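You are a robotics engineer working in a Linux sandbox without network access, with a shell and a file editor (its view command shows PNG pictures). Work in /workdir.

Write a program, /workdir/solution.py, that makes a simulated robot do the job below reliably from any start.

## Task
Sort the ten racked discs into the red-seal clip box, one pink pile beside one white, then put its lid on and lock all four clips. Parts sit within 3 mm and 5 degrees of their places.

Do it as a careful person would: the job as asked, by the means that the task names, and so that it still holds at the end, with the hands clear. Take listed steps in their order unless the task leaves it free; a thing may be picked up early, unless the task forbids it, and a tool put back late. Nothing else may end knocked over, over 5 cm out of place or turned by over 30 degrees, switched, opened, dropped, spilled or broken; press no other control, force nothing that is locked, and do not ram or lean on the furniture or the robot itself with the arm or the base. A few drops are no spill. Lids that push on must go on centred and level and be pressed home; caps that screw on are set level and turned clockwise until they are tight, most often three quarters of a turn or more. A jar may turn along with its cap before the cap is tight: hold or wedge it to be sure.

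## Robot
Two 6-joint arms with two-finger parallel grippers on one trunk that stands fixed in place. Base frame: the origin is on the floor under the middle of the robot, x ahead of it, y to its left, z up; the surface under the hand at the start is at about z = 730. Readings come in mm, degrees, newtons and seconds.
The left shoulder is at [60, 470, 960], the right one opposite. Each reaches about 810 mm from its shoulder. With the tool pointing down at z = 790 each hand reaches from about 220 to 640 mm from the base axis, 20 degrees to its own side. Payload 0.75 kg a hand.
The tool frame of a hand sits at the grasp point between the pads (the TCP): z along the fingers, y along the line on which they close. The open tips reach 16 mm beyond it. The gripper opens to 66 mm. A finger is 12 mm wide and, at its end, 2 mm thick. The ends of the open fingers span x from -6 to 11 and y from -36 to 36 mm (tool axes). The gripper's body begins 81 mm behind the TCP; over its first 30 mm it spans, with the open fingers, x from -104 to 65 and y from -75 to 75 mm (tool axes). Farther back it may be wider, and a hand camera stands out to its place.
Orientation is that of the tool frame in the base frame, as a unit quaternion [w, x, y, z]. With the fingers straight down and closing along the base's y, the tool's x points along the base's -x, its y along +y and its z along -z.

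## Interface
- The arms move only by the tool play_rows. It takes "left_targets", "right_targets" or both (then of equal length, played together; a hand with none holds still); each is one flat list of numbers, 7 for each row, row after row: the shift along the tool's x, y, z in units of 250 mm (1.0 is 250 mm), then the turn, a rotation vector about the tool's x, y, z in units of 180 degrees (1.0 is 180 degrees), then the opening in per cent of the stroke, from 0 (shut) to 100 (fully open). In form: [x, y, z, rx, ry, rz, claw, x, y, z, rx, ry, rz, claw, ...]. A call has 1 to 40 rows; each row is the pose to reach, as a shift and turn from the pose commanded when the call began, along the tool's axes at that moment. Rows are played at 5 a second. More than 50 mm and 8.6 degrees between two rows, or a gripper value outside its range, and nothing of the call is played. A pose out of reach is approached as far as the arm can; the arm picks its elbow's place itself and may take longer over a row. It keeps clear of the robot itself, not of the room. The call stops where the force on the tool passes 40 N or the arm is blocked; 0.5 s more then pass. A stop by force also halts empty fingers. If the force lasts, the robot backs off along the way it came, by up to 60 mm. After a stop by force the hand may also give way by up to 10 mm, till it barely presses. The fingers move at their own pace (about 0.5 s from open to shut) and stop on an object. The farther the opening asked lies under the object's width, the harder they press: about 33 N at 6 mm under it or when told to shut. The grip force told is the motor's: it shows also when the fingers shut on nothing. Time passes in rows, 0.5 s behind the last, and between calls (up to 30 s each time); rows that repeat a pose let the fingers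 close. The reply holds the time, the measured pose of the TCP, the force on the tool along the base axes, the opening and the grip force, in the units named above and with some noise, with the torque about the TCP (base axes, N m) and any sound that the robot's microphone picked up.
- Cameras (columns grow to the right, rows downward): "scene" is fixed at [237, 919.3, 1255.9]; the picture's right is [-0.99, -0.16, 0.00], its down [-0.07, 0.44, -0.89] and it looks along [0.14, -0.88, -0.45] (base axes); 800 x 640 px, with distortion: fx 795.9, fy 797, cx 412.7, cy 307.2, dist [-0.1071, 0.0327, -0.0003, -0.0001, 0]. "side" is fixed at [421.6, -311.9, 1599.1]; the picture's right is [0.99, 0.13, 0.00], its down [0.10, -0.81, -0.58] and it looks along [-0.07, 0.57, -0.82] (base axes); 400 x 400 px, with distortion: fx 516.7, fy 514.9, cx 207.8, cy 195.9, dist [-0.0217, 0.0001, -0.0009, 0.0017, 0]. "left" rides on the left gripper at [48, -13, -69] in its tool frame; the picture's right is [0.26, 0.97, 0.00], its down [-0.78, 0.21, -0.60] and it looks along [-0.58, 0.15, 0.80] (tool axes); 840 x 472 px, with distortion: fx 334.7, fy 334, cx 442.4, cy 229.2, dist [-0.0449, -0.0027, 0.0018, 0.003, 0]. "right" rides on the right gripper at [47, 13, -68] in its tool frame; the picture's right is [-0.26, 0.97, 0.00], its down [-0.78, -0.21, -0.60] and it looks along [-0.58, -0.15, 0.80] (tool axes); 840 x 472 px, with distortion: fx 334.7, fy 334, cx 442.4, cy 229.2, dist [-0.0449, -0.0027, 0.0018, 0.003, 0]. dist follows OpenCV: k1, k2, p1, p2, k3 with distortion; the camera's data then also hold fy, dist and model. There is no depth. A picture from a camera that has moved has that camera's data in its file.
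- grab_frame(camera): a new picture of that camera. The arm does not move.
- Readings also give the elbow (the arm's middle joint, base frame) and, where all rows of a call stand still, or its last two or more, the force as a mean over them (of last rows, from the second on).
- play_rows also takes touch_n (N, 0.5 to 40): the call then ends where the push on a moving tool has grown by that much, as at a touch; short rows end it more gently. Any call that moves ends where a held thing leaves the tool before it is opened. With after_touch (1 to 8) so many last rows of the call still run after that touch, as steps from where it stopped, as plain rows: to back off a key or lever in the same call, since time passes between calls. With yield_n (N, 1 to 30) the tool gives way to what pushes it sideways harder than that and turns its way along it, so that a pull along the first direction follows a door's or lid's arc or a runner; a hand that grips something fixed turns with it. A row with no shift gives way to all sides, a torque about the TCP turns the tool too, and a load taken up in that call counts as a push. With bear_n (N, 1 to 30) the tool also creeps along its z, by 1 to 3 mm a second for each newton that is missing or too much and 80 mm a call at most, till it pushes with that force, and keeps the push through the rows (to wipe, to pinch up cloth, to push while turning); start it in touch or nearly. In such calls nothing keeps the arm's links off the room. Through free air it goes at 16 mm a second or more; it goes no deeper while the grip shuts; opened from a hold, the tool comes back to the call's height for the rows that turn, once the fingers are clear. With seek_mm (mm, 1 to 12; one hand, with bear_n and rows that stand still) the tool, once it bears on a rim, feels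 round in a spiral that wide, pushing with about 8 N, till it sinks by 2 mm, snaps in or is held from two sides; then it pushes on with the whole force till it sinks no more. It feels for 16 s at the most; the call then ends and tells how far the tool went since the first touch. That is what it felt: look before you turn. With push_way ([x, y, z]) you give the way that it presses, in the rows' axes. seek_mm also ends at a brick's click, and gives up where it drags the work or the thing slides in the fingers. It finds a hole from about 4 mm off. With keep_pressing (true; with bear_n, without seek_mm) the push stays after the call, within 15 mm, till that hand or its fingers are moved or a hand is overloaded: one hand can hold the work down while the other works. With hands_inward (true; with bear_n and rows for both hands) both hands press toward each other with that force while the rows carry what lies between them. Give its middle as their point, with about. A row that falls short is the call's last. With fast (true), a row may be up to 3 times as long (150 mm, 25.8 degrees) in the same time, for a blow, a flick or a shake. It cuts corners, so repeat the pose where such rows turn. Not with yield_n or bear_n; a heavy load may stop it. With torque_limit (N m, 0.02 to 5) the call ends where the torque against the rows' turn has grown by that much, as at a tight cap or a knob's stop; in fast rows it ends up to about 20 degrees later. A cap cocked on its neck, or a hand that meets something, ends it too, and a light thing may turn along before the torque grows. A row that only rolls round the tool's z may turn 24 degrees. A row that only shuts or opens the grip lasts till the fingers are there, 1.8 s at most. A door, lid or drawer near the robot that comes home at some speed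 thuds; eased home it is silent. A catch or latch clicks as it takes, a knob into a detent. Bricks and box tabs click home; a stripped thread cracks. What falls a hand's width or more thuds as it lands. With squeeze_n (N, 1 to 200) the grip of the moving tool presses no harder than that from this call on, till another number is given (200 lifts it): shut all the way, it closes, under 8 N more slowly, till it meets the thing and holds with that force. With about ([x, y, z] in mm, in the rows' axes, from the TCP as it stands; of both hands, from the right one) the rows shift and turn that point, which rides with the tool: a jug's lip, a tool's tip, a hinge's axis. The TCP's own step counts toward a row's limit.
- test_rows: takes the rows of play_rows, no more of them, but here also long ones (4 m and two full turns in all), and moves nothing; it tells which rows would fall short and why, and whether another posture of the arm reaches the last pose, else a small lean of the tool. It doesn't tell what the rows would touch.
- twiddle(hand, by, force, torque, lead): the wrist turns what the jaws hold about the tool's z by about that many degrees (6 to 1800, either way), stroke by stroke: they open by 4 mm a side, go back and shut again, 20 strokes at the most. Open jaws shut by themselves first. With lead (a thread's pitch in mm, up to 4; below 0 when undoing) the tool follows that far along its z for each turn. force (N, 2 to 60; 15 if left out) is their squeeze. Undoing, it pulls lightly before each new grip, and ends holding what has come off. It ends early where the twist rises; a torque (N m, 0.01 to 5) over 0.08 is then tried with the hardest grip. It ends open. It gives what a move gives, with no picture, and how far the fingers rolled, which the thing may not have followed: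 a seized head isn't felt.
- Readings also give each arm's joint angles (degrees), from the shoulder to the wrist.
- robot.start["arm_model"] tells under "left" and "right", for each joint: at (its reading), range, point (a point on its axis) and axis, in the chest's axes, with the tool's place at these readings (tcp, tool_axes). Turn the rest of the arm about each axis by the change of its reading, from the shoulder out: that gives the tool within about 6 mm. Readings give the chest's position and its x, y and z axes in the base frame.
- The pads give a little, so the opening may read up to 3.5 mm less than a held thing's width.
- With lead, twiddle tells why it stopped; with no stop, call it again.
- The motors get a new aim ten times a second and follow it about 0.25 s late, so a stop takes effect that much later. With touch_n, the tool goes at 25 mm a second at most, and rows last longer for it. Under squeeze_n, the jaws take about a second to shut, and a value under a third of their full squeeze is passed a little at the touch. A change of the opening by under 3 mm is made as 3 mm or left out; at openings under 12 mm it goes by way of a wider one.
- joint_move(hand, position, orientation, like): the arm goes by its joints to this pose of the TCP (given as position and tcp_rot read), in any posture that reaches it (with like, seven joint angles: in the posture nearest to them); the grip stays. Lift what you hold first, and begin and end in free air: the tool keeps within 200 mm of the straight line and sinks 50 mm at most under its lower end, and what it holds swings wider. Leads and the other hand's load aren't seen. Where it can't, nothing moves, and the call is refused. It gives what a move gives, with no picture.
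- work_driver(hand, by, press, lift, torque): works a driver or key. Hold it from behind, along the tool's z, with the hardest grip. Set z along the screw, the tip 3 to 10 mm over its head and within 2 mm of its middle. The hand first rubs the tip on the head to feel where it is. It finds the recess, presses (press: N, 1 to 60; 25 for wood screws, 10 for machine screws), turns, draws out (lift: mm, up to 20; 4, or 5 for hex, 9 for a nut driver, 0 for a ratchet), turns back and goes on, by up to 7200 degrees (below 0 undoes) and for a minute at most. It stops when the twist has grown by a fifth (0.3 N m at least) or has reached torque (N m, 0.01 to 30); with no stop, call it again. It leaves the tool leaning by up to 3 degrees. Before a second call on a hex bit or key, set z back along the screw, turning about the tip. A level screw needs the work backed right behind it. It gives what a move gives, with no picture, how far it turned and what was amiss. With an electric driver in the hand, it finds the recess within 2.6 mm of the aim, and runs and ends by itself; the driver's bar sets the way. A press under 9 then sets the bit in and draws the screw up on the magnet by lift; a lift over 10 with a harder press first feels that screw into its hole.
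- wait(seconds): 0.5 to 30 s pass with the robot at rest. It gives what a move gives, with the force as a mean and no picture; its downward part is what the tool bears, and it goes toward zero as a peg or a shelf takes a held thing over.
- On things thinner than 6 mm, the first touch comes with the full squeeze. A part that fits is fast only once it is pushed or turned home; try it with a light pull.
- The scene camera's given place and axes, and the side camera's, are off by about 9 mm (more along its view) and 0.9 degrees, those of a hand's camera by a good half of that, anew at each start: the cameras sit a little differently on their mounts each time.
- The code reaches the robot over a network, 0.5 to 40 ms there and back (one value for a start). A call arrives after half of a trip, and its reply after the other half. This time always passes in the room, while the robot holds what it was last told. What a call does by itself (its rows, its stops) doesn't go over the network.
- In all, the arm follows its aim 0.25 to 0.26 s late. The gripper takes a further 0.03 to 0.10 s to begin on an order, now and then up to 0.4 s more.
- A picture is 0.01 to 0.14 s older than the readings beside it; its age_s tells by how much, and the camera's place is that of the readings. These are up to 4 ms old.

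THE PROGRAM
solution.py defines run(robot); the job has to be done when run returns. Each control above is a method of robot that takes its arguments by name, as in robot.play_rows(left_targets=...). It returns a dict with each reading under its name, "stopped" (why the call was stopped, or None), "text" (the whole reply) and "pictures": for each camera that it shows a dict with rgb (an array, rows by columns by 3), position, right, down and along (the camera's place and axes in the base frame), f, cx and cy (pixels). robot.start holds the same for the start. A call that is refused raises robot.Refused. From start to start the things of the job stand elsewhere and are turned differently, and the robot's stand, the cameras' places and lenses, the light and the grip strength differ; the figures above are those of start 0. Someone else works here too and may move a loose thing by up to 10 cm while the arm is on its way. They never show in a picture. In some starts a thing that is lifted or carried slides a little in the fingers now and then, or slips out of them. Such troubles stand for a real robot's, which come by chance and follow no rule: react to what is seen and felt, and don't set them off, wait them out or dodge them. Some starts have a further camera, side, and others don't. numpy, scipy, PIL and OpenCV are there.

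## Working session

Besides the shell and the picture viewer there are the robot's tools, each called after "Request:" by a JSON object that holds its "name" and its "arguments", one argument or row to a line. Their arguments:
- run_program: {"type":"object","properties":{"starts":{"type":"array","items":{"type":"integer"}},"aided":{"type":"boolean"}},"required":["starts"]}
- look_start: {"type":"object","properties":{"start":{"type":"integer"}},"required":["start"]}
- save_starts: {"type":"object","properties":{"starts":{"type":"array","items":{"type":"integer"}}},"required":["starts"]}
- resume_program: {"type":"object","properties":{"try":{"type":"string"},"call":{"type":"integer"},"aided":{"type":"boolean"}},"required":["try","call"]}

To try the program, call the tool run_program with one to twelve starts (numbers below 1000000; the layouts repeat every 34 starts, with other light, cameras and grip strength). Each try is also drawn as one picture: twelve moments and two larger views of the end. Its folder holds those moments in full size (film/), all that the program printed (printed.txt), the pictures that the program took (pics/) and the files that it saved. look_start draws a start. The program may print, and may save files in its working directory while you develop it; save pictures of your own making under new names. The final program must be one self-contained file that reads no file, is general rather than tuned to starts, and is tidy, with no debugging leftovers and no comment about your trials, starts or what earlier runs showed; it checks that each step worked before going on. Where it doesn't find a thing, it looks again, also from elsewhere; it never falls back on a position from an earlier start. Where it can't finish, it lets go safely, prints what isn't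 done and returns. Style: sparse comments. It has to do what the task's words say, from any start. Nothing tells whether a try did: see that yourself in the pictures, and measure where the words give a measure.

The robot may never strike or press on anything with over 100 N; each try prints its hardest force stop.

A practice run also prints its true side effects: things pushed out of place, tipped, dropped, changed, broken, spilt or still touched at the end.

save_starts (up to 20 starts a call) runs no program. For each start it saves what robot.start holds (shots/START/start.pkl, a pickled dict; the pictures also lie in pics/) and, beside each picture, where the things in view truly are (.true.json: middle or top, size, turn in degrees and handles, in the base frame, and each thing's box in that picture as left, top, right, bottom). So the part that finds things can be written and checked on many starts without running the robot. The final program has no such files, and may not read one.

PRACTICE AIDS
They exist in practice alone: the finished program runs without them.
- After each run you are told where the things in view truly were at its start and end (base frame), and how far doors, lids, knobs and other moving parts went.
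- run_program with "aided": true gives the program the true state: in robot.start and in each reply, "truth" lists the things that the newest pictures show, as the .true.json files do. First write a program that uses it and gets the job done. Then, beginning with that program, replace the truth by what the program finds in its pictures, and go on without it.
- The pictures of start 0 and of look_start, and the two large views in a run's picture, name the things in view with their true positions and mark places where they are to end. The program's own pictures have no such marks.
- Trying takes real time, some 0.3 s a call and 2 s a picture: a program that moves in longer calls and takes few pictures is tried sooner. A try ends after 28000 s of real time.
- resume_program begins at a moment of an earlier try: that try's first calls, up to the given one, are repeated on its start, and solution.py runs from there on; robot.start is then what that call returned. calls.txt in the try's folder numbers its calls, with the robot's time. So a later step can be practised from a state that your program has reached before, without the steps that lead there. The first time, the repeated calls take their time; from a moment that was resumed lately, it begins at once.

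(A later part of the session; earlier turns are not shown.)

```bash
cd /workdir; cat dev/src/20_arm.py dev/src/30_world.py
```

```text
# -------------------------------------------------------------------- arms

UPPER, FORE, HAND, KINK = np.hypot(300, 60), 300.0, 200.0, np.degrees(np.arctan2(60, 300))
STROKE = 66.0
JOINT_LOW = np.array([-170, -95, 22, -165, 14, -166])
JOINT_HIGH = np.array([170, 72 + KINK, 160, 165, 118, 166])
JOINT_MIDDLE = np.array([0, 30, 90, 0, 60, 0])
STIFFNESS = np.array([67, 250, 230, 30, 50, 8.0])
# Errors of the readings: joint offsets, joint gains, a shift of the tool, and a rest that varies with posture.
REST_DOUBT = np.array([0.07, 0.06, 0.07, 0.14, 0.14, 0.14])
ARM_DOUBT = np.r_[1.8, 1.2, 1.5, 3.5, 4.0, 3.0, [0.7] * 6, 0.7, 0.7, 3.0, REST_DOUBT]


def about(axis, angle):
    c, s = np.cos(np.radians(angle)), np.sin(np.radians(angle))
    return np.array([[c, 0, s], [0, 1, 0], [-s, 0, c]] if axis == "y" else [[c, -s, 0], [s, c, 0], [0, 0, 1]])


class Arm:
    """Kinematics of one arm, and what is known of how it differs from its readings."""

    def __init__(self, side, start):
        self.side = side
        self.shoulder = np.add(start["chest position"], start["arm_model"][side]["point"][1])
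        self.read(start)
        self.command = self.joints.copy()
        self.asked = self.opening
        self.given_mount = inv(self.forward(self.joints)) @ View(side, start["pictures"][side]).given
        self.error = np.zeros(len(ARM_DOUBT))
        self.trim = np.zeros((2, 6))
        self.in_step = False

    def read(self, reply):
        w, x, y, z = reply[self.side + "_tcp_rot"]
        T = pose(Rotation.from_quat([x, y, z, w]).as_matrix(), reply[self.side + "_position"])
        self.joints = self.inverse(T)
        self.opening = reply[self.side + "_gripper_width"]
        self.force = np.array(reply[self.side + "_wrist_force"])

    def elbow(self, q):
        return self.shoulder + about("z", q[0]) @ about("y", q[1])[:, 2] * UPPER

    def forward(self, q):
        R = about("z", q[0]) @ about("y", q[1] + q[2])
        wrist = self.elbow(q) + R[:, 2] * FORE
        R = R @ about("z", q[3]) @ about("y", q[4]) @ about("z", q[5])
        return pose(R, wrist + R[:, 2] * HAND)

    def inverse(self, T):
        """Joint angles with the elbow up; out of reach, those of the stretched arm."""
        w = T[:3, 3] - T[:3, 2] * HAND - self.shoulder
        waist, out = np.degrees(np.arctan2(w[1], w[0])), np.hypot(w[0], w[1])
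        bend = np.arccos(np.clip((w @ w - UPPER ** 2 - FORE ** 2) / (2 * UPPER * FORE), -1, 1))
        lean = np.arctan2(out, w[2]) - np.arctan2(FORE * np.sin(bend), UPPER + FORE * np.cos(bend))
        M = (about("z", waist) @ about("y", np.degrees(lean + bend))).T @ T[:3, :3]
        return np.r_[waist, np.degrees([lean, bend, np.arctan2(M[1, 2], M[0, 2]),
                                        np.arccos(np.clip(M[2, 2], -1, 1)), np.arctan2(M[2, 1], -M[2, 0])])]

    def true_joints(self, q, error):
        return q + error[:6] + error[6:12] * np.radians(q - JOINT_MIDDLE) + error[15:]

    def true_pose(self, q):
        return self.forward(self.true_joints(q, self.error)) @ shift(*self.error[12:15])

    @property
    def pose(self):
        return self.true_pose(self.joints)

    def locate(self, change):
        """The tool's true pose with a change to the errors, and how it varies with them."""
        error = self.error + change
        q, end = self.true_joints(self.joints, error), shift(*error[12:15])
        T = self.forward(q) @ end
        J = np.array([untwist(inv(T) @ self.forward(q + 0.01 * e) @ end) / 0.01 for e in np.eye(6)]).T
        return T, np.c_[J, J * np.radians(self.joints - JOINT_MIDDLE), np.eye(6, 3), J]

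    def aim(self, T):
        """The readings at which the tool truly has pose T."""
        q = wanted = self.inverse(T @ shift(*-self.error[12:15]))
        for _ in range(2):
            q = q + wanted - self.true_joints(q, self.error)
        return q

    def reaches(self, q):
        return bool((q > JOINT_LOW).all() and (q < JOINT_HIGH).all())

    def lean(self, q, point, force):
        """What to add to the command so that a point of the tool presses with this force."""
        at = apply(self.forward(q), point)
        J = np.array([apply(self.forward(q + 0.01 * e), point) - at for e in np.eye(6)]) / np.radians(10)
        return np.degrees(J @ force / STIFFNESS)

    def lags(self, q):
        """How far each joint rests from its command after turning forward, and after turning back."""
        def energy(q):
            T = self.forward(q)
            return 1.2 * self.elbow(q)[2] + 0.5 * apply(T, (0, 0, -HAND))[2] + 0.9 * apply(T, (-8, 0, -110))[2]

        rest = energy(q)
        load = np.array([rest - energy(q + 0.01 * e) for e in np.eye(6)]) / np.radians(0.01) / 300
        middle = np.array([0, 0.22, 0.16, 0, -0.05, 0]) + load * (0, 0.31, 0.21, 2.6, 1.5, 0)
        play = np.array([0.17, 0.4, 0.5, 0.25, 0.27, 0.2]) + load * (0, 0.13, 0, 0, 0, 0)
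        return np.array([middle - play, middle + play]) + self.trim

    def commands(self, path):
        """Commands that lead the sticky joints along a path of readings."""
        q, command, out = self.joints.copy(), self.command.copy(), []
        for i, goal in enumerate(path):
            if i % 4 == 0 or i == len(path) - 1:
                lags = self.lags(goal)
            moves = abs(goal - q) > 0.03
            command = np.where(moves, goal - np.where(goal > q, lags[0], lags[1]), command)
            q = np.where(moves, goal, q)
            out.append(command)
        return out

    def rows(self, commands, openings):
        home = inv(self.forward(self.command))
        rows = []
        for q, opening in zip(commands, openings):
            step = untwist(home @ self.forward(q))
            rows += [*step[:3] / 250, *step[3:] / 180, np.clip(100 * opening / STROKE, 0, 100)]
        return [float(v) for v in rows]


# ------------------------------------------------------------------- world

RESTING = np.array([1, 1, 0.01, 0.01, 0.01, 0.6])
FACE = np.vstack([circle(r, n) for r, n in ((8, 5), (16, 10), (23, 14), (29, 18))])


class Thing:
    """Something whose pose is tracked, relative to the base, to a tool or to another thing."""

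    def __init__(self, kind):
        self.kind = kind
        self.parent = self.local = None
        self.height = TABLE + (LID_ON_BLOCK if kind == "lid" else 0)
        self.share, self.count, self.visible = 0.0, 0, 0
        self.tracked = True

    @property
    def pose(self):
        return self.local if self.parent is None else self.parent.pose @ self.local


class Disc:
    """One of the ten discs, with the colour seen on it so far."""

    def __init__(self, rack, slot):
        self.rack, self.seat = rack, shift(0, slot, DISC_IN_RACK)
        self.red = self.weight = 0.0

    @property
    def colour(self):
        return "pink" if self.red > 0.1 * self.weight else "white"


class World:
    """A Kalman filter over the arms' errors, the cameras and the things."""

    def __init__(self, arms):
        self.arms = arms
        self.racks = [Thing("rack"), Thing("rack")]
        self.box, self.lid = Thing("box"), Thing("lid")
        self.disc = Thing("disc")
        self.piles = {"pink": Thing("disc"), "white": Thing("disc")}
        self.things = [*self.racks, self.box, self.lid, self.disc, *self.piles.values()]
        self.cameras = {name: Thing("camera") for name in (*SIDES, "scene", "side")}
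        self.racked = [Disc(rack, slot) for rack in self.racks for slot in SLOTS]
        self.current = None
        self.block_pose = None
        self.wall = 530.0
        self.rng = np.random.default_rng(0)
        self.block, first = {}, 0
        for key in [*arms.values(), *self.cameras.values(), *self.things]:
            self.block[key] = slice(first, first + (len(ARM_DOUBT) if isinstance(key, Arm) else 6))
            first = self.block[key].stop
        self.cover = np.zeros((first, first))
        for side, arm in arms.items():
            self.doubt(arm, ARM_DOUBT)
            self.place(self.cameras[side], arm.given_mount, np.zeros(6), arm)

    def doubt(self, key, sigma):
        self.cover[self.block[key], self.block[key]] += np.diag(np.square(sigma))

    def place(self, thing, local, sigma=np.zeros(6), parent=None):
        thing.local, thing.parent = local, parent
        self.cover[self.block[thing]] = self.cover[:, self.block[thing]] = 0
        self.doubt(thing, sigma)

    def travelled(self, arm, angles):
        """The part of a joint's error that varies with posture is forgotten as the joint turns."""
        keep = np.exp(-abs(angles) / 25)
        fade = np.ones(len(self.cover))
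        fade[self.block[arm]][15:] = keep
        self.cover *= np.outer(fade, fade)
        self.doubt(arm, np.r_[np.zeros(15), REST_DOUBT * np.sqrt(1 - keep ** 2)])
        arm.error[15:] *= keep

    def frame(self, key, state, known):
        """The pose of a tool or thing at this state, and its change with the state."""
        if key not in known:
            block, slope = self.block[key], np.zeros((6, len(state)))
            if isinstance(key, Arm):
                T, slope[:, block] = key.locate(state[block])
            else:
                T, slope[:, block] = key.local @ twist(state[block]), np.eye(6)
                if key.parent is not None:
                    above, moves = self.frame(key.parent, state, known)
                    T, slope = above @ T, slope + adjoint(T) @ moves
            known[key] = T, slope
        return known[key]

    def predict(self, view):
        camera = self.cameras[view.name]
        if camera.local is None:
            self.place(camera, view.given, (6, 6, 12, 0.7, 0.7, 0.7))
        view.pose = camera.pose

    def standing(self):
        """The discs outside the box whose places are known, with their poses."""
        found = [(d, d.rack.pose @ d.seat) for d in self.racked
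                 if d.rack.local is not None and d is not self.current]
        return found + [(self.current, self.disc.pose)] if self.current else found

    def hidden(self, eye, P, thing=None):
        hidden = np.zeros(len(P), bool)
        for _, T in self.standing():
            hidden |= behind_disc(T, eye, P)
        if isinstance(self.lid.parent, Arm) and thing is not self.lid:
            hidden |= behind_lid(self.lid.pose, eye, P)
        return hidden

    def outline(self, view, thing):
        T, eye = thing.pose, view.pose[:3, 3]
        edges = OUTLINES[thing.kind](apply(inv(T), eye))
        P = apply(T, edges.points)
        hidden = self.hidden(eye, P, thing)
        if thing.parent in self.racks:
            hidden |= P[:, 2] < TABLE + RACK[2] + 3
        return edges.only(~hidden)

    def fit(self, view, things, guess=True):
        """Fits the state to a picture, and notes for each thing how well it agrees."""
        outlines = {thing: self.outline(view, thing) for thing in things}
        outlines = {thing: edges for thing, edges in outlines.items() if len(edges.points)}
        for thing in things:
            thing.share, thing.count, thing.visible = 0.0, 0, 0

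        # Each outline may also be a little off in this picture alone.
        n = len(self.cover)
        slack = [0.15 + 0.001 * norm(thing.pose[:3, 3] - view.pose[:3, 3]) for thing in outlines]
        prior = block_diag(self.cover, np.diag(np.square(np.outer(slack, (1, 1, 2, 0.7, 0.7, 0.5)).ravel())))

        def matches(state, reach):
            known, pairs = {}, []
            camera, slope = self.frame(self.cameras[view.name], state, known)
            for i, (thing, edges) in enumerate(outlines.items()):
                own = slice(n + 6 * i, n + 6 * i + 6)
                T, moves = self.frame(thing, state, known)
                match = Match(view, edges, inv(camera) @ T @ twist(state[own]), reach)
                J = match.by_camera @ slope + match.by_thing @ moves
                J[:, own] = match.by_thing
                pairs.append((match, J))
            return pairs

        zero = np.zeros(len(prior))
        if not outlines:
            return zero, self.cover
        state, spread = gamble(matches, prior, zero, self.rng) if guess else (zero, 9)
        tries = [settle(matches, prior, state, spread)]
        for _ in range(3 if spread > 10 else 0):
            if agreement(tries[-1][2])[0] > 0.75:
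                break
            again = gamble(matches, prior, tries[-1][0] * self.rng.integers(2), self.rng)[0]
            tries.append(settle(matches, prior, again, spread))
        state, cover, pairs = max(tries, key=lambda t: agreement(t[2])[1])
        for thing, (match, _) in zip(outlines, pairs):
            thing.count, thing.visible = int(match.good.sum()), int(match.visible.sum())
            thing.share = thing.count / max(thing.visible, 1)
            # A thing that has slid along one of its sides still fits that side.
            for side in () if thing.kind == "disc" else (match.lengthwise, ~match.lengthwise):
                if (match.visible & side).sum() >= 10:
                    thing.share = min(thing.share, 1.8 * match.good[match.visible & side].mean())
        return state[:n], cover[:n, :n]

    def update(self, view, things=None):
        """Takes in a picture. Things that do not lie on its edges are left out; returns the others."""
        things = [t for t in things or self.things if t.local is not None and t.tracked]
        for thing in things:
            if thing.parent is None:
                self.doubt(thing, 0.12 * RESTING)
        while things:
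            state, cover = self.fit(view, things)
            bad = [t for t in things if t.share < 0.45 and t.count]
            if not bad:
                self.accept(state, cover)
                break
            things.remove(min(bad, key=lambda t: t.share))
        self.predict(view)
        seen = [t for t in things if t.count >= (10 if t.kind == "disc" else 16)]
        self.read_colours(view, seen)
        return seen

    def accept(self, state, cover):
        self.cover = (cover + cover.T) / 2
        for key, block in self.block.items():
            if isinstance(key, Arm):
                key.error += state[block]
            elif key.local is not None:
                key.local = key.local @ twist(state[block])

    def read_colours(self, view, seen):
        eye, red = view.pose[:3, 3], view.channels["red"]
        grey = np.median(red[::4, ::4])
        for disc, T in self.standing():
            if (self.disc if disc is self.current else disc.rack) not in seen:
                continue
            P = apply(T, FACE)
            uv = view.pixels(P)
            keep = view.shows(uv) & ~self.hidden(eye, P) & (P[:, 2] > TABLE + RACK[2] + 6)
            distance = norm(eye - T[:3, 3])
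            width = 2 * DISC_R * view.focal[0] * abs((eye - T[:3, 3]) @ T[:3, 1]) / distance ** 2
            if keep.sum() >= 6 and width > 9:
                weight = keep.mean() * min(width, 40)
                disc.red += weight * np.clip(np.median(sample(red, uv[keep])) - grey, -0.05, 0.25)
                disc.weight += weight

    def find(self, view, thing, near=None):
        """Looks for a thing all over the table, or near a pose. Returns whether it was found."""
        before, best = (thing.local, self.cover.copy(), thing.count, thing.visible), None
        for T in candidates(view, thing, near):
            if near is not None and T[:, 0] @ near[:, 0] < 0:
                T = T @ spin(0, 0, 180)
            if any(overlap(thing.kind, T, t) for t in self.things[:4] if t is not thing):
                continue
            self.place(thing, T, (60, 60, 0.3, 0.1, 0.1, 20))
            state, cover = self.fit(view, [thing], guess=False)
            enough = thing.share > 0.55 and thing.count >= (48 if thing.kind == "rack" else 60)
            if enough and (best is None or thing.count * thing.share > best[0]):
                best = (thing.count * thing.share, T, state, cover, thing.count, thing.visible)
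        if best is None:
            thing.local, self.cover, thing.count, thing.visible = before
            return False
        _, thing.local, state, cover, thing.count, thing.visible = best
        self.accept(state, cover)
        self.predict(view)
        return True


def overlap(kind, T, other):
    """Whether a thing at T would lie well inside another."""
    if other.local is None or other.parent is not None or not other.tracked:
        return False
    size = {"rack": RACK[:2], "box": BOX[:2], "lid": LID}
    inner = grid((-0.7, -0.35, 0, 0.35, 0.7), (-0.7, 0, 0.7), (0,)) * (*size[kind], 1)
    return bool((abs(apply(inv(other.pose) @ T, inner)[:, :2]) < size[other.kind] - 5).all(1).any())


def candidates(view, thing, near=None, count=6):
    """The poses at which the thing's rectangle best fits the picture as laid out on the table."""
    cell = 2.0
    middle, half = ((430, 110), 235) if near is None else (near[:2, 3], 125)
    axis = (np.arange(2 * half + 1) - half) * cell
    gx, gy = np.meshgrid(axis, axis)
    channel, heights, size = {"rack": ("wood", (0, RACK[2]), RACK[:2]), "box": ("light", (57.5,), (77, 49.5)),
                              "lid": ("red", (0,), (76.6, 49.3))}[thing.kind]
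    layers = []
    for z in heights:
        uv = view.pixels(np.stack([gx + middle[0], gy + middle[1], 0 * gx + thing.height + z], -1))
        layer = cv2.GaussianBlur(sample(view.channels[channel], uv), (0, 0), 0.7)
        layers.append(np.where(view.shows(uv), layer / view.floor[channel], np.nan).astype(np.float32))
    peaks = []
    for yaw in range(0, 180, 3):
        R = about("z", yaw)[:2, :2]
        warp = np.c_[R, half - R @ (half, half)]
        maps = [cv2.warpAffine(m, warp, m.shape, flags=cv2.INTER_LINEAR | cv2.WARP_INVERSE_MAP,
                               borderValue=np.nan) for m in layers]
        eye = R.T @ (view.pose[:2, 3] - middle)
        score = 0
        for k, sign in itertools.product((0, 1), (1, -1)):
            if thing.kind == "rack":
                low, high = (np.roll(m, 2 * sign, 1 - k) - np.roll(m, -2 * sign, 1 - k) for m in maps)
                edge = np.where((eye[k] - (gx, gy)[k]) * sign > 0, low, high) / 6
            else:
                edge = (maps[0] - np.maximum(np.roll(maps[0], 3, 1 - k), np.roll(maps[0], -3, 1 - k))) / 2
            edge = np.nan_to_num(np.clip(edge, -0.3, 1))
            length = int(2 * (size[1 - k] - 8) / cell) | 1
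            line = cv2.blur(edge, (1, length) if k == 0 else (length, 1))
            line = cv2.dilate(line, np.ones((1, 3) if k == 0 else (3, 1)))
            score = score + np.roll(line, -sign * round(size[k] / cell), 1 - k)
        for _ in range(3):
            row, col = np.unravel_index(score.argmax(), score.shape)
            peaks.append((score[row, col], *(R @ (axis[col], axis[row]) + middle), yaw))
            score[max(row - 12, 0):row + 13, max(col - 12, 0):col + 13] = -9
    kept = []
    for _, x, y, yaw in sorted(peaks, reverse=True):
        again = any(np.hypot(x - a, y - b) < 20 and abs((yaw - c + 90) % 180 - 90) < 20 for a, b, c in kept)
        if 180 < x < 720 and not again and len(kept) < count:
            kept.append((x, y, yaw))
    return [level(x, y, thing.height, yaw) for x, y, yaw in kept]


def table_edge(views, lid):
    """Where the dark table meets the light wall behind the lid, or None."""
    xs, ys, slopes = np.arange(-30, 240, 2.0), np.arange(-380, 381, 8.0), np.arange(-0.05, 0.051, 0.01)
    score = np.zeros((len(slopes), len(xs) - 4))
    for view, (i, slope) in itertools.product(views, enumerate(slopes)):
        P = grid(xs, ys, (0,))
        P += (*lid[:2, 3], TABLE) + slope * P[:, 1:2] * X
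        uv = view.pixels(P).reshape(len(xs), -1, 2)
        clear = view.shows(uv) & ~behind_lid(lid, view.pose[:3, 3], P).reshape(len(xs), -1)
        light = sample(view.channels["light"], uv)
        score[i] += (np.clip(light[4:] - light[:-4], -0.3, 0.3) * clear[4:] * clear[:-4]).sum(1)
    score = np.where(xs[2:-2] > 45, score, 0)
    return lid[0, 3] + xs[2 + score.max(0).argmax()] if score.max() > 4 else None
```

```bash
cd /workdir; cat dev/src/40_plan.py dev/src/50_robot.py
```

```text
# ---------------------------------------------------------------- planning

class Solid:
    """A convex part that rides with the tool, and the extra room it should be given."""

    def __init__(self, points, room):
        hull = ConvexHull(points)
        self.points, self.room = hull.points[hull.vertices], room
        self.planes = np.unique(hull.equations.round(4), axis=0)

    def distance(self, P):
        return (P @ self.planes[:, :3].T + self.planes[:, 3]).max(1).min()


FINGER = [Solid(FINGER_HULLS[0], 0), Solid(np.vstack([FINGER_HULLS[1], grid((-28, 24), (2, 30), (-81,))]), 1)]
PALM = [Solid(grid((-22, 22), (-75, 75), (-111, -81)), 6),
        Solid(grid((-38, 38), (-36, 36), (-235, -111)), 6),
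        Solid(np.vstack([grid((-125, -90), (-23, 23), (-150, -93)), grid((-20,), (-23, 23), (-150, -110))]), 6),
        Solid(grid((20, 68), (-30, 30), (-100, -62)), 4)]
LID_SHAPE = np.vstack([grid((-1, 1), (-1, 1), (-7.5, 3)) * (*half, 1) for half in
                       (LID, (HINGE[0] + FLAP_LENGTH, FLAP_HALF[0]), (FLAP_HALF[1], HINGE[1] + FLAP_LENGTH))])
DISC_SHAPE = np.vstack([circle(DISC_R, 12) + Y, circle(DISC_R, 12) - Y])


def border(hx, hy, z, step):
    xs, ys = (np.linspace(-h, h, int(2 * h / step) + 2) for h in (hx, hy))
    return np.vstack([grid(xs, (-hy, hy), (z,)), grid((-hx, hx), ys, (z,))])


CLOUDS = {"rack": np.vstack([border(RACK[0] - d, RACK[1], RACK[2], 9) for d in (0, 20)]),
          "box": np.vstack([border(79, 51.5, 60, 5), border(74.4, 46.9, 60, 4), border(73.8, 46.3, 42, 9)]),
          "lid": np.vstack([border(*LID, 3, 7), border(HINGE[0] + FLAP_LENGTH, FLAP_HALF[0] - 8, 3, 9),
                            border(FLAP_HALF[1] - 10, HINGE[1] + FLAP_LENGTH, 3, 9)]),
          "block": border(*BLOCK, 7),
          "disc": np.vstack([circle(DISC_R, 40), circle(22, 14)])}


class Room:
    """What a hand must keep clear of, as the world stands now."""

    def __init__(self, world, skip=(), held=None):
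        clouds = [grid((BENCH_EDGE,), np.arange(-500, 600, 10), (BENCH_TOP,))]
        clouds += [apply(t.pose, CLOUDS[t.kind]) for t in world.things[:4]
                   if t.local is not None and not isinstance(t.parent, Arm) and t not in skip]
        clouds += [apply(T, CLOUDS["disc"]) for disc, T in world.standing()
                   if disc is not world.current or not isinstance(world.disc.parent, Arm)]
        if world.block_pose is not None:
            clouds.append(apply(world.block_pose, CLOUDS["block"]))
        self.points, self.wall = np.vstack(clouds), world.wall
        self.load = []
        if held is not None:
            self.load = [Solid(apply(held.local, LID_SHAPE if held.kind == "lid" else DISC_SHAPE), 0)]

    def clearance(self, T, opening):
        P = apply(inv(T), self.points)
        P = np.vstack([P[norm(P - (0, 0, -60), axis=1) < 230], (0, 0, 999)])
        least = np.inf
        for solids, sign, out in ((PALM + self.load, 1, 0), (FINGER, 1, opening / 2), (FINGER, -1, opening / 2)):
            mirror = np.array([1, sign, 1])
            for solid in solids:
                x, _, z = apply(T, (solid.points + out * Y) * mirror).T
                fixed = min((z - TABLE).min(), self.wall - x.max() - 3, np.maximum(x - BENCH_EDGE, z - BENCH_TOP).min())
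                least = min(least, min(fixed, solid.distance(P * mirror - out * Y)) - solid.room)
        return least


def strain(arm, q):
    """How awkward a posture is, and how far it lies from the present one."""
    near_limit = np.maximum(14 - np.minimum(q - JOINT_LOW, JOINT_HIGH - q), 0).sum()
    return 0.5 * near_limit + 0.02 * abs(q[3]) + 0.01 * abs(q[5]) + 0.008 * abs(q - arm.joints).sum()


def choose(arm, room, options, opening, need=2.0, ample=10.0):
    """The best of (cost, poses, plan) options that the arm reaches with room to spare: (cost, plan) or None."""
    ranked = []
    for cost, poses, plan in options:
        postures = []
        for T in poses:
            postures.append(arm.aim(T))
            if not arm.reaches(postures[-1]):
                break
        else:
            if abs(np.diff(postures, axis=0)).max(initial=0) < 60:
                ranked.append((cost + max(strain(arm, q) for q in postures), poses, plan))
    best = None
    for cost, poses, plan in sorted(ranked, key=lambda option: option[0]):
        if best and cost >= best[0]:
            break
        clearance = np.inf
        for T, width in zip(poses, np.broadcast_to(opening, len(poses))):
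            clearance = min(clearance, room.clearance(T, width))
            if clearance < need:
                break
        cost += 10 * max(ample - clearance, 0) / (ample - need)
        if clearance >= need and (best is None or cost < best[0]):
            best = cost, plan
    return best


def joint_path(arm, a, b, step=36.0):
    middle = arm.forward((a + b) / 2)
    length, angle = np.add(gap(arm.forward(a), middle), gap(middle, arm.forward(b)))
    n = int(max(2, np.ceil(length / step), np.ceil(angle / 6.5), np.ceil(abs(b - a).max() / 9)))
    return [a + (b - a) * i / n for i in range(1, n + 1)]


def raised(arm, q, height):
    T = arm.forward(q)
    inward = unit((arm.shoulder - T[:3, 3]) * (1, 1, 0))
    return np.clip(arm.inverse(shift(*height * (Z + 0.4 * inward)) @ T), JOINT_LOW, JOINT_HIGH)


def route(arm, room, goal, opening):
    """A path of readings to the goal, as low and direct as leaves room on the way."""
    start = arm.joints
    ends = [room.clearance(arm.true_pose(q), opening) for q in (start, goal)]
    best = None
    for first, last in ((0, 0), (40, 0), (0, 40), (40, 40), (90, 40), (40, 90), (90, 90), (150, 150), (230, 230)):
        stations = [start] + [raised(arm, q, h) for q, h in ((start, first), (goal, last)) if h] + [goal]
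        path = [q for a, b in zip(stations, stations[1:]) for q in joint_path(arm, a, b)]
        spare = min(room.clearance(arm.true_pose(q), opening)
                    - min(24, ends[0] - 2 + 2 * (i + 1), ends[1] - 2 + 2 * (len(path) - 1 - i))
                    for i, q in enumerate(path))
        if spare >= 0:
            return path
        if best is None or spare > best[0]:
            best = spare, path
    if best[0] < -14:
        raise Trouble("no clear way for the arm")
    return best[1]


def sighting(R, mount, target, distance, angle=20):
    """The tool's pose, turned by R, at which its camera has the target near the fingertips' side."""
    ray = np.array([-np.sin(np.radians(angle)), 0, np.cos(np.radians(angle))])
    return pose(R, target - R @ (mount[:3, 3] * (1, 0, 1) + distance * ray))


# ------------------------------------------------------- moving and looking

class Body:
    """Moves the arms and takes pictures, keeping the world estimate up to date."""

    def __init__(self, robot):
        self.robot = robot
        self.arms = {side: Arm(side, robot.start) for side in SIDES}
        self.world = World(self.arms)
        self.fixed = [name for name in ("scene", "side") if name in robot.start["pictures"]]
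        self.parked = set()
        self.clicks = 0

    def take(self, reply):
        self.clicks += reply["text"].count("click")
        for arm in self.arms.values():
            before = arm.joints
            arm.read(reply)
            self.world.travelled(arm, arm.joints - before)

    def send(self, arm, commands, openings, **options):
        """Plays joint commands; raises Trouble if the arm was stopped."""
        self.parked.discard(arm)
        reply = self.robot.play_rows(**{arm.side + "_targets": arm.rows(commands, openings)}, **options)
        self.take(reply)
        arm.command, arm.asked = commands[-1], openings[-1]
        if reply["stopped"]:
            arm.command, arm.in_step = arm.joints - arm.lags(arm.joints).mean(0), False
            raise Trouble(f"the {arm.side} arm was stopped: {reply['stopped']}")

    def resync(self, arm):
        """In free air, gives an absolute command, so that later rows start from a known pose."""
        command = arm.joints - arm.lags(arm.joints).mean(0)
        T = arm.forward(command)
        x, y, z, w = Rotation.from_matrix(T[:3, :3]).as_quat().tolist()
        try:
            self.take(self.robot.joint_move(hand=arm.side, position=T[:3, 3].tolist(), orientation=[w, x, y, z]))
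        except self.robot.Refused:
            return
        arm.command, arm.in_step = command, True

    def follow(self, arm, path, opening=None, rest=1):
        """Leads an arm along a path of readings."""
        commands = arm.commands(path)
        commands = dense(arm, [arm.command] + commands) + commands[-1:] * rest
        for i in range(0, len(commands), 40):
            part = commands[i:i + 40]
            self.send(arm, part, [arm.asked if opening is None else opening] * len(part))

    def straight(self, arm, *goals, step=12.0, **options):
        """Moves the tool straight through true poses, step mm a row."""
        path = []
        for start, goal in zip((arm.pose, *goals), goals):
            length, angle = gap(start, goal)
            n = int(max(1, np.ceil(length / step), np.ceil(angle / min(6, step / 2))))
            path += [arm.aim(blend(start, goal, i / n)) for i in range(1, n + 1)]
        if any(abs(b - a).max() > 35 or b[2] < 5 for a, b in zip([arm.joints] + path, path)):
            raise Trouble("a straight move is out of the arm's reach")
        self.follow(arm, path, **options)

    def nudge(self, arm, goal, within=0.6, tries=3):
        """Brings the tool to a true pose nearby, in free air, learning the joints' lag on the way."""
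        for _ in range(tries):
            before, wanted = arm.joints, arm.aim(goal)
            if norm(apply(arm.pose, TIP) - apply(goal, TIP)) < within and gap(arm.pose, goal)[1] < 0.6:
                return
            self.straight(arm, goal, step=6, rest=2)
            miss = np.clip(arm.joints - wanted, -0.6, 0.6) * (abs(wanted - before) > 0.03)
            share = np.where(wanted > before, [[0.8], [0.2]], [[0.2], [0.8]])
            arm.trim = np.clip(arm.trim + share * miss, -1.2, 1.2)

    def grip(self, arm, opening, rows=3):
        self.send(arm, [arm.command] * rows, [opening] * rows)

    def held(self, arm):
        return next((t for t in (self.world.disc, self.world.lid) if t.parent is arm), None)

    def room(self, arm, skip=()):
        return Room(self.world, skip, self.held(arm))

    def travel(self, arm, goal, opening=None):
        """Takes the tool to a true pose round whatever is in the way, the other arm parked."""
        for other in self.arms.values():
            if other is not arm:
                self.park(other)
        self.go(arm, goal, opening)

    def go(self, arm, goal, opening=None):
        if not arm.in_step:
            self.resync(arm)
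        wide = max(arm.opening, opening or 0)
        path = route(arm, self.room(arm), arm.aim(goal), wide)
        last = path[-1] - path[-2]
        self.follow(arm, path[:-1] + [path[-1] - share * last for share in (0.4, 0.12, 0)], opening, rest=2)

    def park(self, arm):
        if arm not in self.parked:
            self.go(arm, shift(250, arm.shoulder[1], 1080) @ DOWN)
            self.parked.add(arm)

    def picture(self, name):
        view = View(name, self.robot.grab_frame(camera=name)["pictures"][name])
        self.world.predict(view)
        for arm in self.arms.values():
            to_camera = inv(view.pose) @ arm.pose
            for hull, sign in itertools.product(FINGER_HULLS, (1, -1)):
                view.hide(apply(to_camera, (hull + arm.opening / 2 * Y) * (1, sign, 1)))
            if arm.side != name:
                for solid in PALM:
                    view.hide(apply(to_camera, solid.points))
                joints = (arm.shoulder - 100 * Z, arm.shoulder, arm.elbow(arm.joints), apply(arm.pose, -HAND * Z))
                for ends in zip(joints, joints[1:]):
                    view.hide(apply(inv(view.pose), np.vstack([end + grid(*[(-35, 35)] * 3) for end in ends])))
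        return view


def dense(arm, commands):
    """Fills in commands so that no row is too long; the first is left out."""
    out = []
    for a, b in zip(commands, commands[1:]):
        length, angle = gap(arm.forward(a), arm.forward(b))
        n = int(max(1, np.ceil(length / 44), np.ceil(angle / 7.8)))
        out += [b] if n == 1 else dense(arm, [a + (b - a) * i / n for i in range(n + 1)])
    return out
```

```bash
cd /workdir; cat dev/src/60_job.py; cat dev/aid.py dev/discs.py dev/full.py dev/mk.sh dev/sub.py dev/rep.py
```

```text
# ------------------------------------------------------------------- grips

BITE, LOWERING = 11.0, 28.0
PILE_END = {"pink": 0, "white": 180}


def up(height):
    return shift(0, 0, height)


def disc_grip(D, flip, lean):
    return D @ spin(0, 0, flip) @ spin(0, lean, 0) @ up(DISC_R - BITE) @ DOWN @ shift(*-TIP)


def leaning(pile, way, tilt):
    """The frame at the top of a disc that stands on the pile's edge, by the end wall if way is 0.

    Its z runs down the disc, and its y out of the upper face.
    """
    return pile @ spin(0, 0, way) @ shift(DISC_R - 0.8, 0, 0) @ spin(0, -tilt, 0) @ up(2 * DISC_R) @ spin(0, 0, -90) @ DOWN


def disc_release(pile, height, way, tilt, flip):
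    return (pile @ shift(-0.15 * height, 0, height + 1.5) @ inv(pile)
            @ leaning(pile, way, tilt) @ up(DISC_R) @ spin(0, 0, flip))


def letting_down(pile, slope, way, tilt, flip):
    """The tool's pose, opened to LOWERING, at which the disc's top rests on the lower finger at this slope."""
    top = pose(leaning(pile, way, tilt)[:3, :3], leaning(pile, way, 90 - slope)[:3, 3])
    return top @ shift(0, LOWERING / 2, 8) @ spin(0, 0, flip) @ shift(*-TIP)


def lid_grip(end, side, lean):
    """A pinch on the lid's ridge beside a corner, in the lid's frame."""
    return (shift(57 * end, 49.5 * side, 4.8 * abs(np.sin(np.radians(lean))) - 1) @ spin(0, 0, 90 + 90 * end)
            @ DOWN @ spin(0, lean, 0) @ shift(*-TIP))


def straddle(inner, outer, flip, lean):
    """The tool's pose and opening with its tips at two (outward, upward) places by a hinge."""
    a, b = np.array([inner[0], 0, inner[1]]), np.array([outer[0], 0, outer[1]])
    T = pose(turn((0, np.degrees(np.arctan2(a[2] - b[2], b[0] - a[0])), 0)), (a + b) / 2)
    return T @ spin(0, 0, 90 + flip) @ DOWN @ spin(0, lean, 0) @ shift(*-TIP), norm(b - a)


def hinge(L, k):
    return L @ spin(0, 0, 90 * k) @ shift(HINGE[k % 2], 0, 0.4)


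# --------------------------------------------------------------------- job

class Job(Body):
    """The job as a series of steps, each chosen from the state that the last one left."""

    def __init__(self, robot):
        super().__init__(robot)
        self.counts = {"pink": 0, "white": 0}
        self.open_clips = {k: 0 for k in range(4)}
        self.lid_on = False
        self.last = None

    def next_step(self):
        world = self.world
        if any(thing.local is None for thing in world.things[:4]):
            return self.survey
        if isinstance(world.disc.parent, Arm):
            return self.lay_disc
        if world.racked:
            return self.pick_disc
        if isinstance(world.lid.parent, Arm):
            return self.lay_lid
        if not self.lid_on:
            return self.pick_lid
        return self.lock_clip if self.open_clips else None

    def work(self):
        for arm in self.arms.values():
            self.calibrate(arm)
        troubles = 0
        while self.next_step() and troubles < 12:
            try:
                self.next_step()()
            except Trouble as trouble:
                print("Trying again:", trouble)
                troubles += 1
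                self.withdraw()
        for arm in self.arms.values():
            self.park(arm)

    def withdraw(self):
        for arm in self.arms.values():
            if arm.pose[2, 3] < 880:
                self.straight(arm, up(50) @ arm.pose, step=10)

    # Finding things

    def calibrate(self, arm):
        """Finds how the hand's camera sits, from its own fingers against the wall."""
        best = 0, arm.given_mount
        for y, tilt in ((300, 35), (200, 45), (380, 25)):
            self.go(arm, shift(380, y * np.sign(arm.shoulder[1]), 1050) @ DOWN @ spin(0, -tilt, 0))
            shots = []
            for opening in (22, 44, 66):
                self.grip(arm, opening, 4)
                shots.append((View(arm.side, self.robot.grab_frame(camera=arm.side)["pictures"][arm.side]), arm.opening))
            mount, share = fit_mount(shots, arm.given_mount)
            best = max(best, (share, mount), key=lambda fit: fit[0])
            if share > 0.65:
                break
        self.world.place(self.world.cameras[arm.side], best[1], parent=arm)

    def look(self, arm):
        """Takes a picture, and seeks what is no longer in its place. Returns the things seen."""
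        world, view = self.world, self.picture(arm.side)
        seen = world.update(view)
        for thing in (world.lid, *world.racks, world.box):
            if thing in seen or thing.parent is not None:
                continue
            if thing.local is None:
                found = (thing is world.lid or world.lid.local is not None) and world.find(view, thing)
            else:
                found = thing.visible >= 50 and world.find(view, thing, thing.pose)
            if found:
                seen.append(thing)
        self.view = view
        return seen

    def survey(self):
        world, views = self.world, []
        for height, across in ((1100, 0), (1040, 60), (1140, -60)):
            for arm in self.arms.values():
                sign = np.sign(arm.shoulder[1])
                for y, tilt, yaw in ((170, -6, 0), (20, 3, -20), (0, -16, 15), (190, -18, -15)):
                    self.travel(arm, level(330, 90 + sign * (y + across), height, sign * yaw) @ DOWN @ spin(0, -tilt, 0), STROKE)
                    if world.lid in self.look(arm):
                        views.append(self.view)
            if all(thing.local is not None for thing in world.things[:4]):
                break
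        else:
            raise Trouble("not everything was found on the table")
        if world.block_pose is None:
            world.block_pose = world.lid.pose @ up(-LID_ON_BLOCK)
            world.wall = table_edge(views[-3:], world.lid.pose) or world.lid.pose[0, 3] + 75

    def sight(self, arm, thing, R, opening=None):
        """Looks at a thing from above with the tool turned about as by R; if need be, from other places."""
        world, tried = self.world, []
        for distance in (220, 290, 360, 260):
            target = thing.pose[:3, 3] + (BOX[2] if thing is world.box else 0) * Z
            options = []
            for tilt, yaw in itertools.product(grid(*[(-30, -15, 0, 15, 30)] * 2, (0,)), range(0, 360, 30)):
                T = sighting(turn(tilt) @ turn(yaw * Z) @ R, world.cameras[arm.side].local, target, distance, 15)
                slant = np.degrees(np.arccos(-T[2, 2]))
                cost = norm(tilt) / 10 + min(yaw, 360 - yaw) / 10 + max(slant - 15, 0) / 4
                options.append((cost + 15 * sum(gap(T, old)[1] < 45 for old in tried), [T], T))
            best = choose(arm, self.room(arm), options, max(arm.opening, opening or 0), need=8, ample=20)
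            if best:
                tried.append(best[1])
                self.travel(arm, best[1], opening)
                seen = self.look(arm)
                if thing in seen and thing.count >= 35:
                    return seen
        thing.local = None
        raise Trouble(f"the {thing.kind} is not where it was")

    def approach(self, arm, goal, heights, wanted):
        """Comes down to goal(0) in stages, and corrects the aim from a picture at each."""
        for height in heights:
            self.straight(arm, goal(height), step=10)
            self.nudge(arm, goal(height), within=1.2)
            aimed, seen = goal(height), self.look(arm)
            if not any(thing in seen for thing in wanted):
                raise Trouble(f"the {wanted[0].kind} was lost from sight")
            if gap(aimed, goal(height))[0] > 8:
                raise Trouble(f"the {wanted[0].kind} has moved")
            self.nudge(arm, goal(height), within=0.6 if height == heights[-1] else 2.5)

    # Discs

    def pile_frame(self, colour):
        """The frame on top of a pile, with x toward its end of the box."""
        return spin(0, 0, PILE_END[colour]) @ shift(PILE_X, 0, BOX_FLOOR + DISC_PITCH * self.counts[colour])

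    def plan_pick(self, arm, room, D):
        options = []
        for plan in itertools.product((0, 180), range(-70, 71, 10)):
            G = disc_grip(D, *plan)
            options.append((abs(plan[1]) / 15, [G, up(75) @ G], plan))
        return choose(arm, room, options, 26, need=3)

    def plan_lay(self, arm, colour, held):
        pile, options = self.world.box.pose @ self.pile_frame(colour), []
        for plan in itertools.product((0, -15, 15, -30, 30), range(0, 41, 8), (0, 180)):
            poses = [disc_release(pile, h, *plan) @ inv(held) for h in (70, 0)] + [letting_down(pile, 16, *plan)]
            options.append((abs(plan[0]) / 3 + abs(plan[1] - 26) / 6, poses, plan))
        return choose(arm, Room(self.world), options, (2, 2, LOWERING), need=2, ample=7)

    def pick_disc(self):
        world, choices = self.world, []
        world.current = None
        room = Room(world)
        held = shift(*TIP + (DISC_R - BITE) * Z)
        for arm in self.arms.values():
            lays = {colour: self.plan_lay(arm, colour, held) for colour in {d.colour for d in world.racked}}
            for disc in world.racked:
                pick = lays[disc.colour] and self.plan_pick(arm, room, disc.rack.pose @ disc.seat)
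                if pick:
                    choices.append((pick[0] + lays[disc.colour][0] + 3 * (arm is not self.last), arm, disc, pick[1]))
        if not choices:
            raise Trouble("no arm reaches both a disc and the box")
        _, arm, disc, plan = min(choices, key=lambda choice: choice[0])
        self.last = arm

        self.travel(arm, up(75) @ disc_grip(disc.rack.pose @ disc.seat, *plan), 26)
        before = disc.rack.pose
        if disc.rack not in self.look(arm):
            self.sight(arm, disc.rack, arm.pose[:3, :3])
            return
        if gap(before, disc.rack.pose)[0] > 15:
            return
        world.current = disc
        world.place(world.disc, disc.seat, (1.5, 1, 0.5, 1.5, 0.01, 0.8), disc.rack)
        self.approach(arm, lambda h: up(h) @ disc_grip(world.disc.pose, *plan), (28, 0), [world.disc, disc.rack])
        self.grip(arm, 0, 4)
        centre = (inv(arm.pose) @ world.disc.pose)[:3, 3] * (1, 0, 1)
        world.place(world.disc, shift(*centre), (1.5, 0.4, 1.0, 0.6, 0.01, 0.6), arm)
        world.racked.remove(disc)
        self.straight(arm, up(30) @ arm.pose, step=7, rest=0)
        self.straight(arm, up(45) @ arm.pose, step=20, rest=2)
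        self.look(arm)

    def lay_disc(self):
        world = self.world
        arm, colour = world.disc.parent, world.current.colour
        best = self.plan_lay(arm, colour, world.disc.local)
        if not best:
            raise Trouble("the box is out of the arm's reach")

        def goal(height):
            return disc_release(world.box.pose @ self.pile_frame(colour), height, *best[1]) @ inv(world.disc.local)

        before = world.box.pose
        self.sight(arm, world.box, goal(0)[:3, :3])
        if gap(before, world.box.pose)[0] > 10 or world.current.colour != colour:
            return
        self.travel(arm, goal(70))
        self.approach(arm, goal, (20, 0), [world.disc, world.box])
        R = arm.pose[:3, :3]
        self.grip(arm, 9, 2)
        world.current = world.disc.parent = world.disc.local = None
        pile = world.box.pose @ self.pile_frame(colour)
        rise = DISC_PITCH * (max(self.counts.values()) - self.counts[colour])
        slopes = np.linspace(74 - best[1][1], np.degrees(np.arcsin((13 + rise) / (2 * DISC_R))), 6)
        self.straight(arm, *[letting_down(pile, slope, *best[1]) for slope in slopes], step=6, opening=LOWERING)
        back = arm.pose @ up(-14)
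        self.straight(arm, back, step=5, rest=0)
        self.straight(arm, up(60) @ back, step=20)
        pile = world.piles[colour]
        world.place(pile, self.pile_frame(colour) @ up(DISC_T / 2) @ spin(90, 0, 0), (3, 0.2, 3, 0.2, 0.01, 0.2), world.box)
        self.counts[colour] += 1
        self.sight(arm, world.box, R, STROKE)

    # Lid

    def lid_seat(self, half_turn):
        return self.world.box.pose @ spin(0, 0, half_turn) @ up(LID_ON_BOX)

    def plan_lid(self, arm):
        world, options = self.world, []
        for plan in itertools.product((1, -1), (1, -1), range(-40, 41, 10)):
            G = world.lid.pose @ lid_grip(*plan)
            for half_turn in (0, 180):
                S = self.lid_seat(half_turn) @ lid_grip(*plan)
                if abs(arm.aim(S) - arm.aim(G)).max() < 200:
                    pick = choose(arm, Room(world, [world.lid]), [(abs(plan[2]) / 5, [G, up(45) @ G], plan)], 30)
                    lay = pick and choose(arm, Room(world, [world.lid, world.box]), [(0, [S, up(45) @ S], 0)], 20)
                    if lay:
                        options.append((pick[0] + lay[0], arm, plan))
        return options

    def pick_lid(self):
        world = self.world
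        options = [option for arm in self.arms.values() for option in self.plan_lid(arm)]
        if not options:
            raise Trouble("no arm reaches both the lid and the box")
        _, arm, plan = min(options, key=lambda option: option[0])

        def goal(height):
            return up(height) @ world.lid.pose @ lid_grip(*plan)

        before = world.lid.pose
        self.sight(arm, world.lid, goal(0)[:3, :3], 30)
        if gap(before, world.lid.pose)[0] > 10:
            return
        self.travel(arm, goal(45), 30)
        self.approach(arm, goal, (35, 10), [world.lid])
        self.straight(arm, goal(0), step=4, rest=2)
        self.grip(arm, 0, 4)
        if not 6 < arm.opening < 14:
            self.grip(arm, 30)
            raise Trouble("the fingers missed the lid's ridge")
        world.place(world.lid, inv(arm.pose) @ world.lid.pose, (2, 2, 1.5, 2, 2, 2), arm)
        self.straight(arm, up(15) @ arm.pose, step=4, rest=0)
        self.straight(arm, up(40) @ arm.pose, step=10, rest=2)
        self.look(arm)

    def lay_lid(self):
        world = self.world
        arm = world.lid.parent

        def goal(height, half_turn):
            return up(height) @ self.lid_seat(half_turn) @ inv(world.lid.local)

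        options = [(0, [goal(0, a), goal(45, a)], a) for a in (0, 180)]
        best = choose(arm, Room(world, [world.box]), options, 20)
        if not best:
            raise Trouble("the box is out of the arm's reach")
        half_turn = best[1]
        before = world.box.pose
        self.sight(arm, world.box, goal(0, half_turn)[:3, :3])
        if gap(before, world.box.pose)[0] > 10:
            return
        self.travel(arm, goal(45, half_turn))
        self.approach(arm, lambda h: goal(h, half_turn), (30, 9), [world.lid])
        self.straight(arm, goal(-1, half_turn), step=2, rest=2)
        self.grip(arm, 20)
        world.place(world.lid, self.lid_seat(half_turn), (3, 3, 2, 2, 2, 2))
        world.lid.height, world.box.tracked = TABLE + LID_ON_BOX, False
        self.straight(arm, up(40) @ arm.pose, step=8)
        self.sight(arm, world.lid, arm.pose[:3, :3], STROKE)
        corners = apply(world.lid.pose, grid((-1, 1), (-1, 1), (0,)) * (*LID, 1))
        self.lid_on = True
        world.place(world.lid, level(*world.lid.pose[:2, 3], world.lid.height, heading(world.lid.pose)), RESTING)
        world.place(world.box, up(-LID_ON_BOX), parent=world.lid)
        for pile in world.piles.values():
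            pile.tracked = False

    # Clips

    def lock_clip(self):
        raise Trouble("clips")


def run(robot):
    Job(robot).work()


import pickle,time,sys,types,os,traceback
np.set_printoptions(precision=1,suppress=True,linewidth=200)
_m=types.ModuleType('sol'); sys.modules['sol']=_m
def _register():
    for _n,_c in list(globals().items()):
        if isinstance(_c,type) and _c.__module__ in(__name__,'sol','builtins') and _n in('Arm','World','Thing','Disc','Job','Dbg','View','Trouble'):
            _c.__module__='sol'; setattr(_m,_n,_c)
_log=open('log.txt','w',buffering=1)
def log(*a): print(*a,file=_log)
def truth(rep):
    t=rep.get('truth',[]); return t['things'] if isinstance(t,dict) else t
class Proxy:
    def __init__(s,r,n=0): s._r=r; s.n=n; s.t=0; s.pic=0; s.reply=r.start; s.things=[]
    def __getattr__(s,k):
        a=getattr(s._r,k)
        if k in('start','Refused'): return a
        def call(*x,**kw):
            s.n+=1; rep=a(*x,**kw); s.reply=rep; s.t=rep.get("time_s",s.t)
            if k=='grab_frame': s.things=truth(rep); s.pic+=1
            extra=[l for l in rep['text'].split('\n') if 'heard' in l]
            if extra or rep['stopped']: log(f'   #{s.n}',k,rep['stopped'],extra)
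            return rep
        return call
def mark(view,world,name,seen=()):
    im=(255*(np.clip(view.rgb[:,:,::-1],0,255)/255.)**.7).astype(np.uint8).copy()
    for t in world.things:
        if t.local is None or not t.tracked: continue
        uv=view.pixels(apply(t.pose,world.outline(view,t).points))
        for p in uv[view.shows(uv)] if len(uv) else ():
            if abs(p).max()<2000: cv2.circle(im,(int(p[0]*16),int(p[1]*16)),12,(0,255,0) if t in seen else (0,0,255),-1,cv2.LINE_AA,4)
    cv2.imwrite(name+'.jpg',im,[1,88])
def perr(T,t): return np.r_[T[:2,3]-t['centre'][:2],(heading(T)-t['yaw']+90)%180-90]
class Done(Exception): pass
class Dbg(Job):
    most=4; stop_at=None
    def names(s):
        w=s.world; return {w.racks[0]:'r0',w.racks[1]:'r1',w.box:'box',w.lid:'lid',w.disc:'disc',w.piles['pink']:'P',w.piles['white']:'W'}
    def save(s,name):
        r=s.robot; s.robot=None; v=s.__dict__.pop('view',None); s.pic=r.pic; s.truth=r.things; _register(); pickle.dump(s,open(name+'.pkl','wb')); s.robot=r; s.view=v
    def look(s,arm,*a,**k):
        s.save(f'l{s.robot.n+1:04d}')
        b=arm.pose; t=time.process_time(); seen=super().look(arm,*a,**k); t=time.process_time()-t; s.report(arm,b,seen,t); return seen
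    def report(s,arm,b,seen,t):
        w=s.world; n=s.robot.n; mark(s.view,w,f'v{n:04d}',seen); N=s.names()
        o=f'  #{n} {arm.side[0]} t{t:.1f} o{arm.opening:.1f} corr{arm.pose[:3,3]-b[:3,3]} '+' '.join(f"{'' if x in seen else '!'}{N[x]}:{x.count}/{x.visible}" for x in w.things if x.local is not None and x.tracked and (x.visible>=10 or x in seen))
        for x,nm in((w.box,'red-seal clip box'),(w.lid,'red-seal lid')):
            for tr in s.robot.things:
                if tr['name']==nm and x.local is not None and x in seen: o+=f' E{N[x]}{perr(x.pose,tr)}'
        if isinstance(w.disc.parent,Arm): o+=f' held{untwist(w.disc.local)[:4]}'
        B=s.true_box()
        if isinstance(w.disc.parent,Arm) and B is not None and norm(w.disc.pose[:2,3]-B[:2,3])<100:
            e=(inv(w.box.pose)@w.disc.pose)[:3,3]; ds=[apply(inv(B),t['centre']) for t in s.robot.things if t['name']=='greeting disc']
            if ds: o+=f' inbox{e} err{e-min(ds,key=lambda d:norm(d-e))}'
        if isinstance(w.lid.parent,Arm): o+=f' heldlid{w.lid.local[:3,3]} tilt{np.degrees(w.lid.pose[2,:2])}'
        log(o)
    def next_step(s):
        f=super().next_step()
        if f is None: return None
        if f.__name__==s.stop_at: s.save(f's{s.robot.n:04d}'); log('stop',s.robot.n); raise Done()
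        def step():
            r=s.robot; s.save(f's{r.n:04d}')
            w=s.world
            log(f'== #{r.n} {f.__name__} t={r.t:.0f} wall={w.wall:.0f}',' '.join(f'{d.red/max(d.weight,1):.2f}' for d in w.racked+[w.current]*bool(w.current)))
            try: f()
            except Trouble as e:
                log('TROUBLE',e); s.nt=getattr(s,'nt',0)+1
                if s.nt>=s.most: raise Done()
                raise
            s.after(f.__name__)
        return step
    def true_box(s):
        B=[t for t in s.robot.things if t['name']=='red-seal clip box']
        if not B or s.world.box.local is None: return None
        B=level(*B[0]['centre'][:2],TABLE,B[0]['yaw'])
        return B@spin(0,0,180) if B[:,0]@s.world.box.pose[:,0]<0 else B
    def plan_lay(s,arm,colour,held):
        b=super().plan_lay(arm,colour,held)
        if s.world.disc.parent is arm: log('  plan',colour,b)
        return b
    def after(s,name):
        w=s.world; B=s.true_box()
        if name=='lay_disc' and B is not None:
            ds=[(apply(inv(B),t['centre']),t['tilt']) for t in s.robot.things if t['name']=='greeting disc']
            log('  true piles',' '.join(f'{p}'+('' if t in(0,180) else f'T{t}') for p,t in sorted(ds,key=lambda d:(d[0][0]>0,d[0][2])) if abs(p[0])<75 and abs(p[1])<50))
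        if name=='lay_disc': log('  est piles',[p.local[:2,3] for p in w.piles.values() if p.local is not None])
def revive(robot,path):
    _register(); j=pickle.load(open(path,'rb')); j.robot=Proxy(robot,int(path[-8:-4])); return j
def guarded(f):
    try: f()
    except Done: pass
    except Exception: log(traceback.format_exc()); print(traceback.format_exc()[-900:])
def run(robot):
    j=Dbg(Proxy(robot)); j.stop_at='pick_lid'; guarded(j.work)
def run(robot):
    guarded(Dbg(Proxy(robot)).work)
#!/bin/bash
cd /workdir; cat dev/src/*.py dev/aid.py dev/$1.py > solution.py
def sub(p,*pairs):
    import glob
    p=glob.glob('/workdir/dev/src/'+p+'*')[0] if p[0].isdigit() else '/workdir/dev/'+p
    s=open(p).read()
    for a,b in pairs:
        assert a in s,(p,a)
        s=s.replace(a,b)
    open(p,'w').write(s)
def between(p,a,b,new):
    import glob
    p=glob.glob('/workdir/dev/src/'+p+'*')[0] if p[0].isdigit() else '/workdir/dev/'+p
    s=open(p).read(); i=s.index(a); j=s.index(b,i) if b else len(s)
    open(p,'w').write(s[:i]+new+s[j:])
import os,tempfile
exec(open('/workdir/dev/load.py').read())
_d=os.getcwd(); os.chdir(tempfile.mkdtemp()); exec(open('/workdir/dev/aid.py').read()); os.chdir(_d); _register()
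class Replay:
    def __init__(s,run,j): s.files=sorted((f for f in glob.glob(run+'/pics/*.png') if '/000_' not in f),key=lambda f:int(f.split('/')[-1].split('_')[0])); s.pic=j.pic; s.n=0; s.things=j.truth
    def grab_frame(s,camera):
        f=s.files[s.pic]; s.pic+=1; assert camera in f,f
        p=json.load(open(f[:-3]+'json')); p['rgb']=cv2.imread(f)[:,:,::-1]; s.file=f
        return {'pictures':{camera:p}}
def at(run,n):
    run=glob.glob(f'/workdir/runs/{run:03d}_*')[0]; j=pickle.load(open(f'{run}/l{n:04d}.pkl','rb')); j.robot=Replay(run,j)
    side=j.robot.files[j.pic].split('_')[-1][:-4]
    return j,j.arms.get(side)
def looks(run): return [int(f[-8:-4]) for f in sorted(glob.glob(f'/workdir/runs/{run:03d}_*/l[0-9]*.pkl'))]
```

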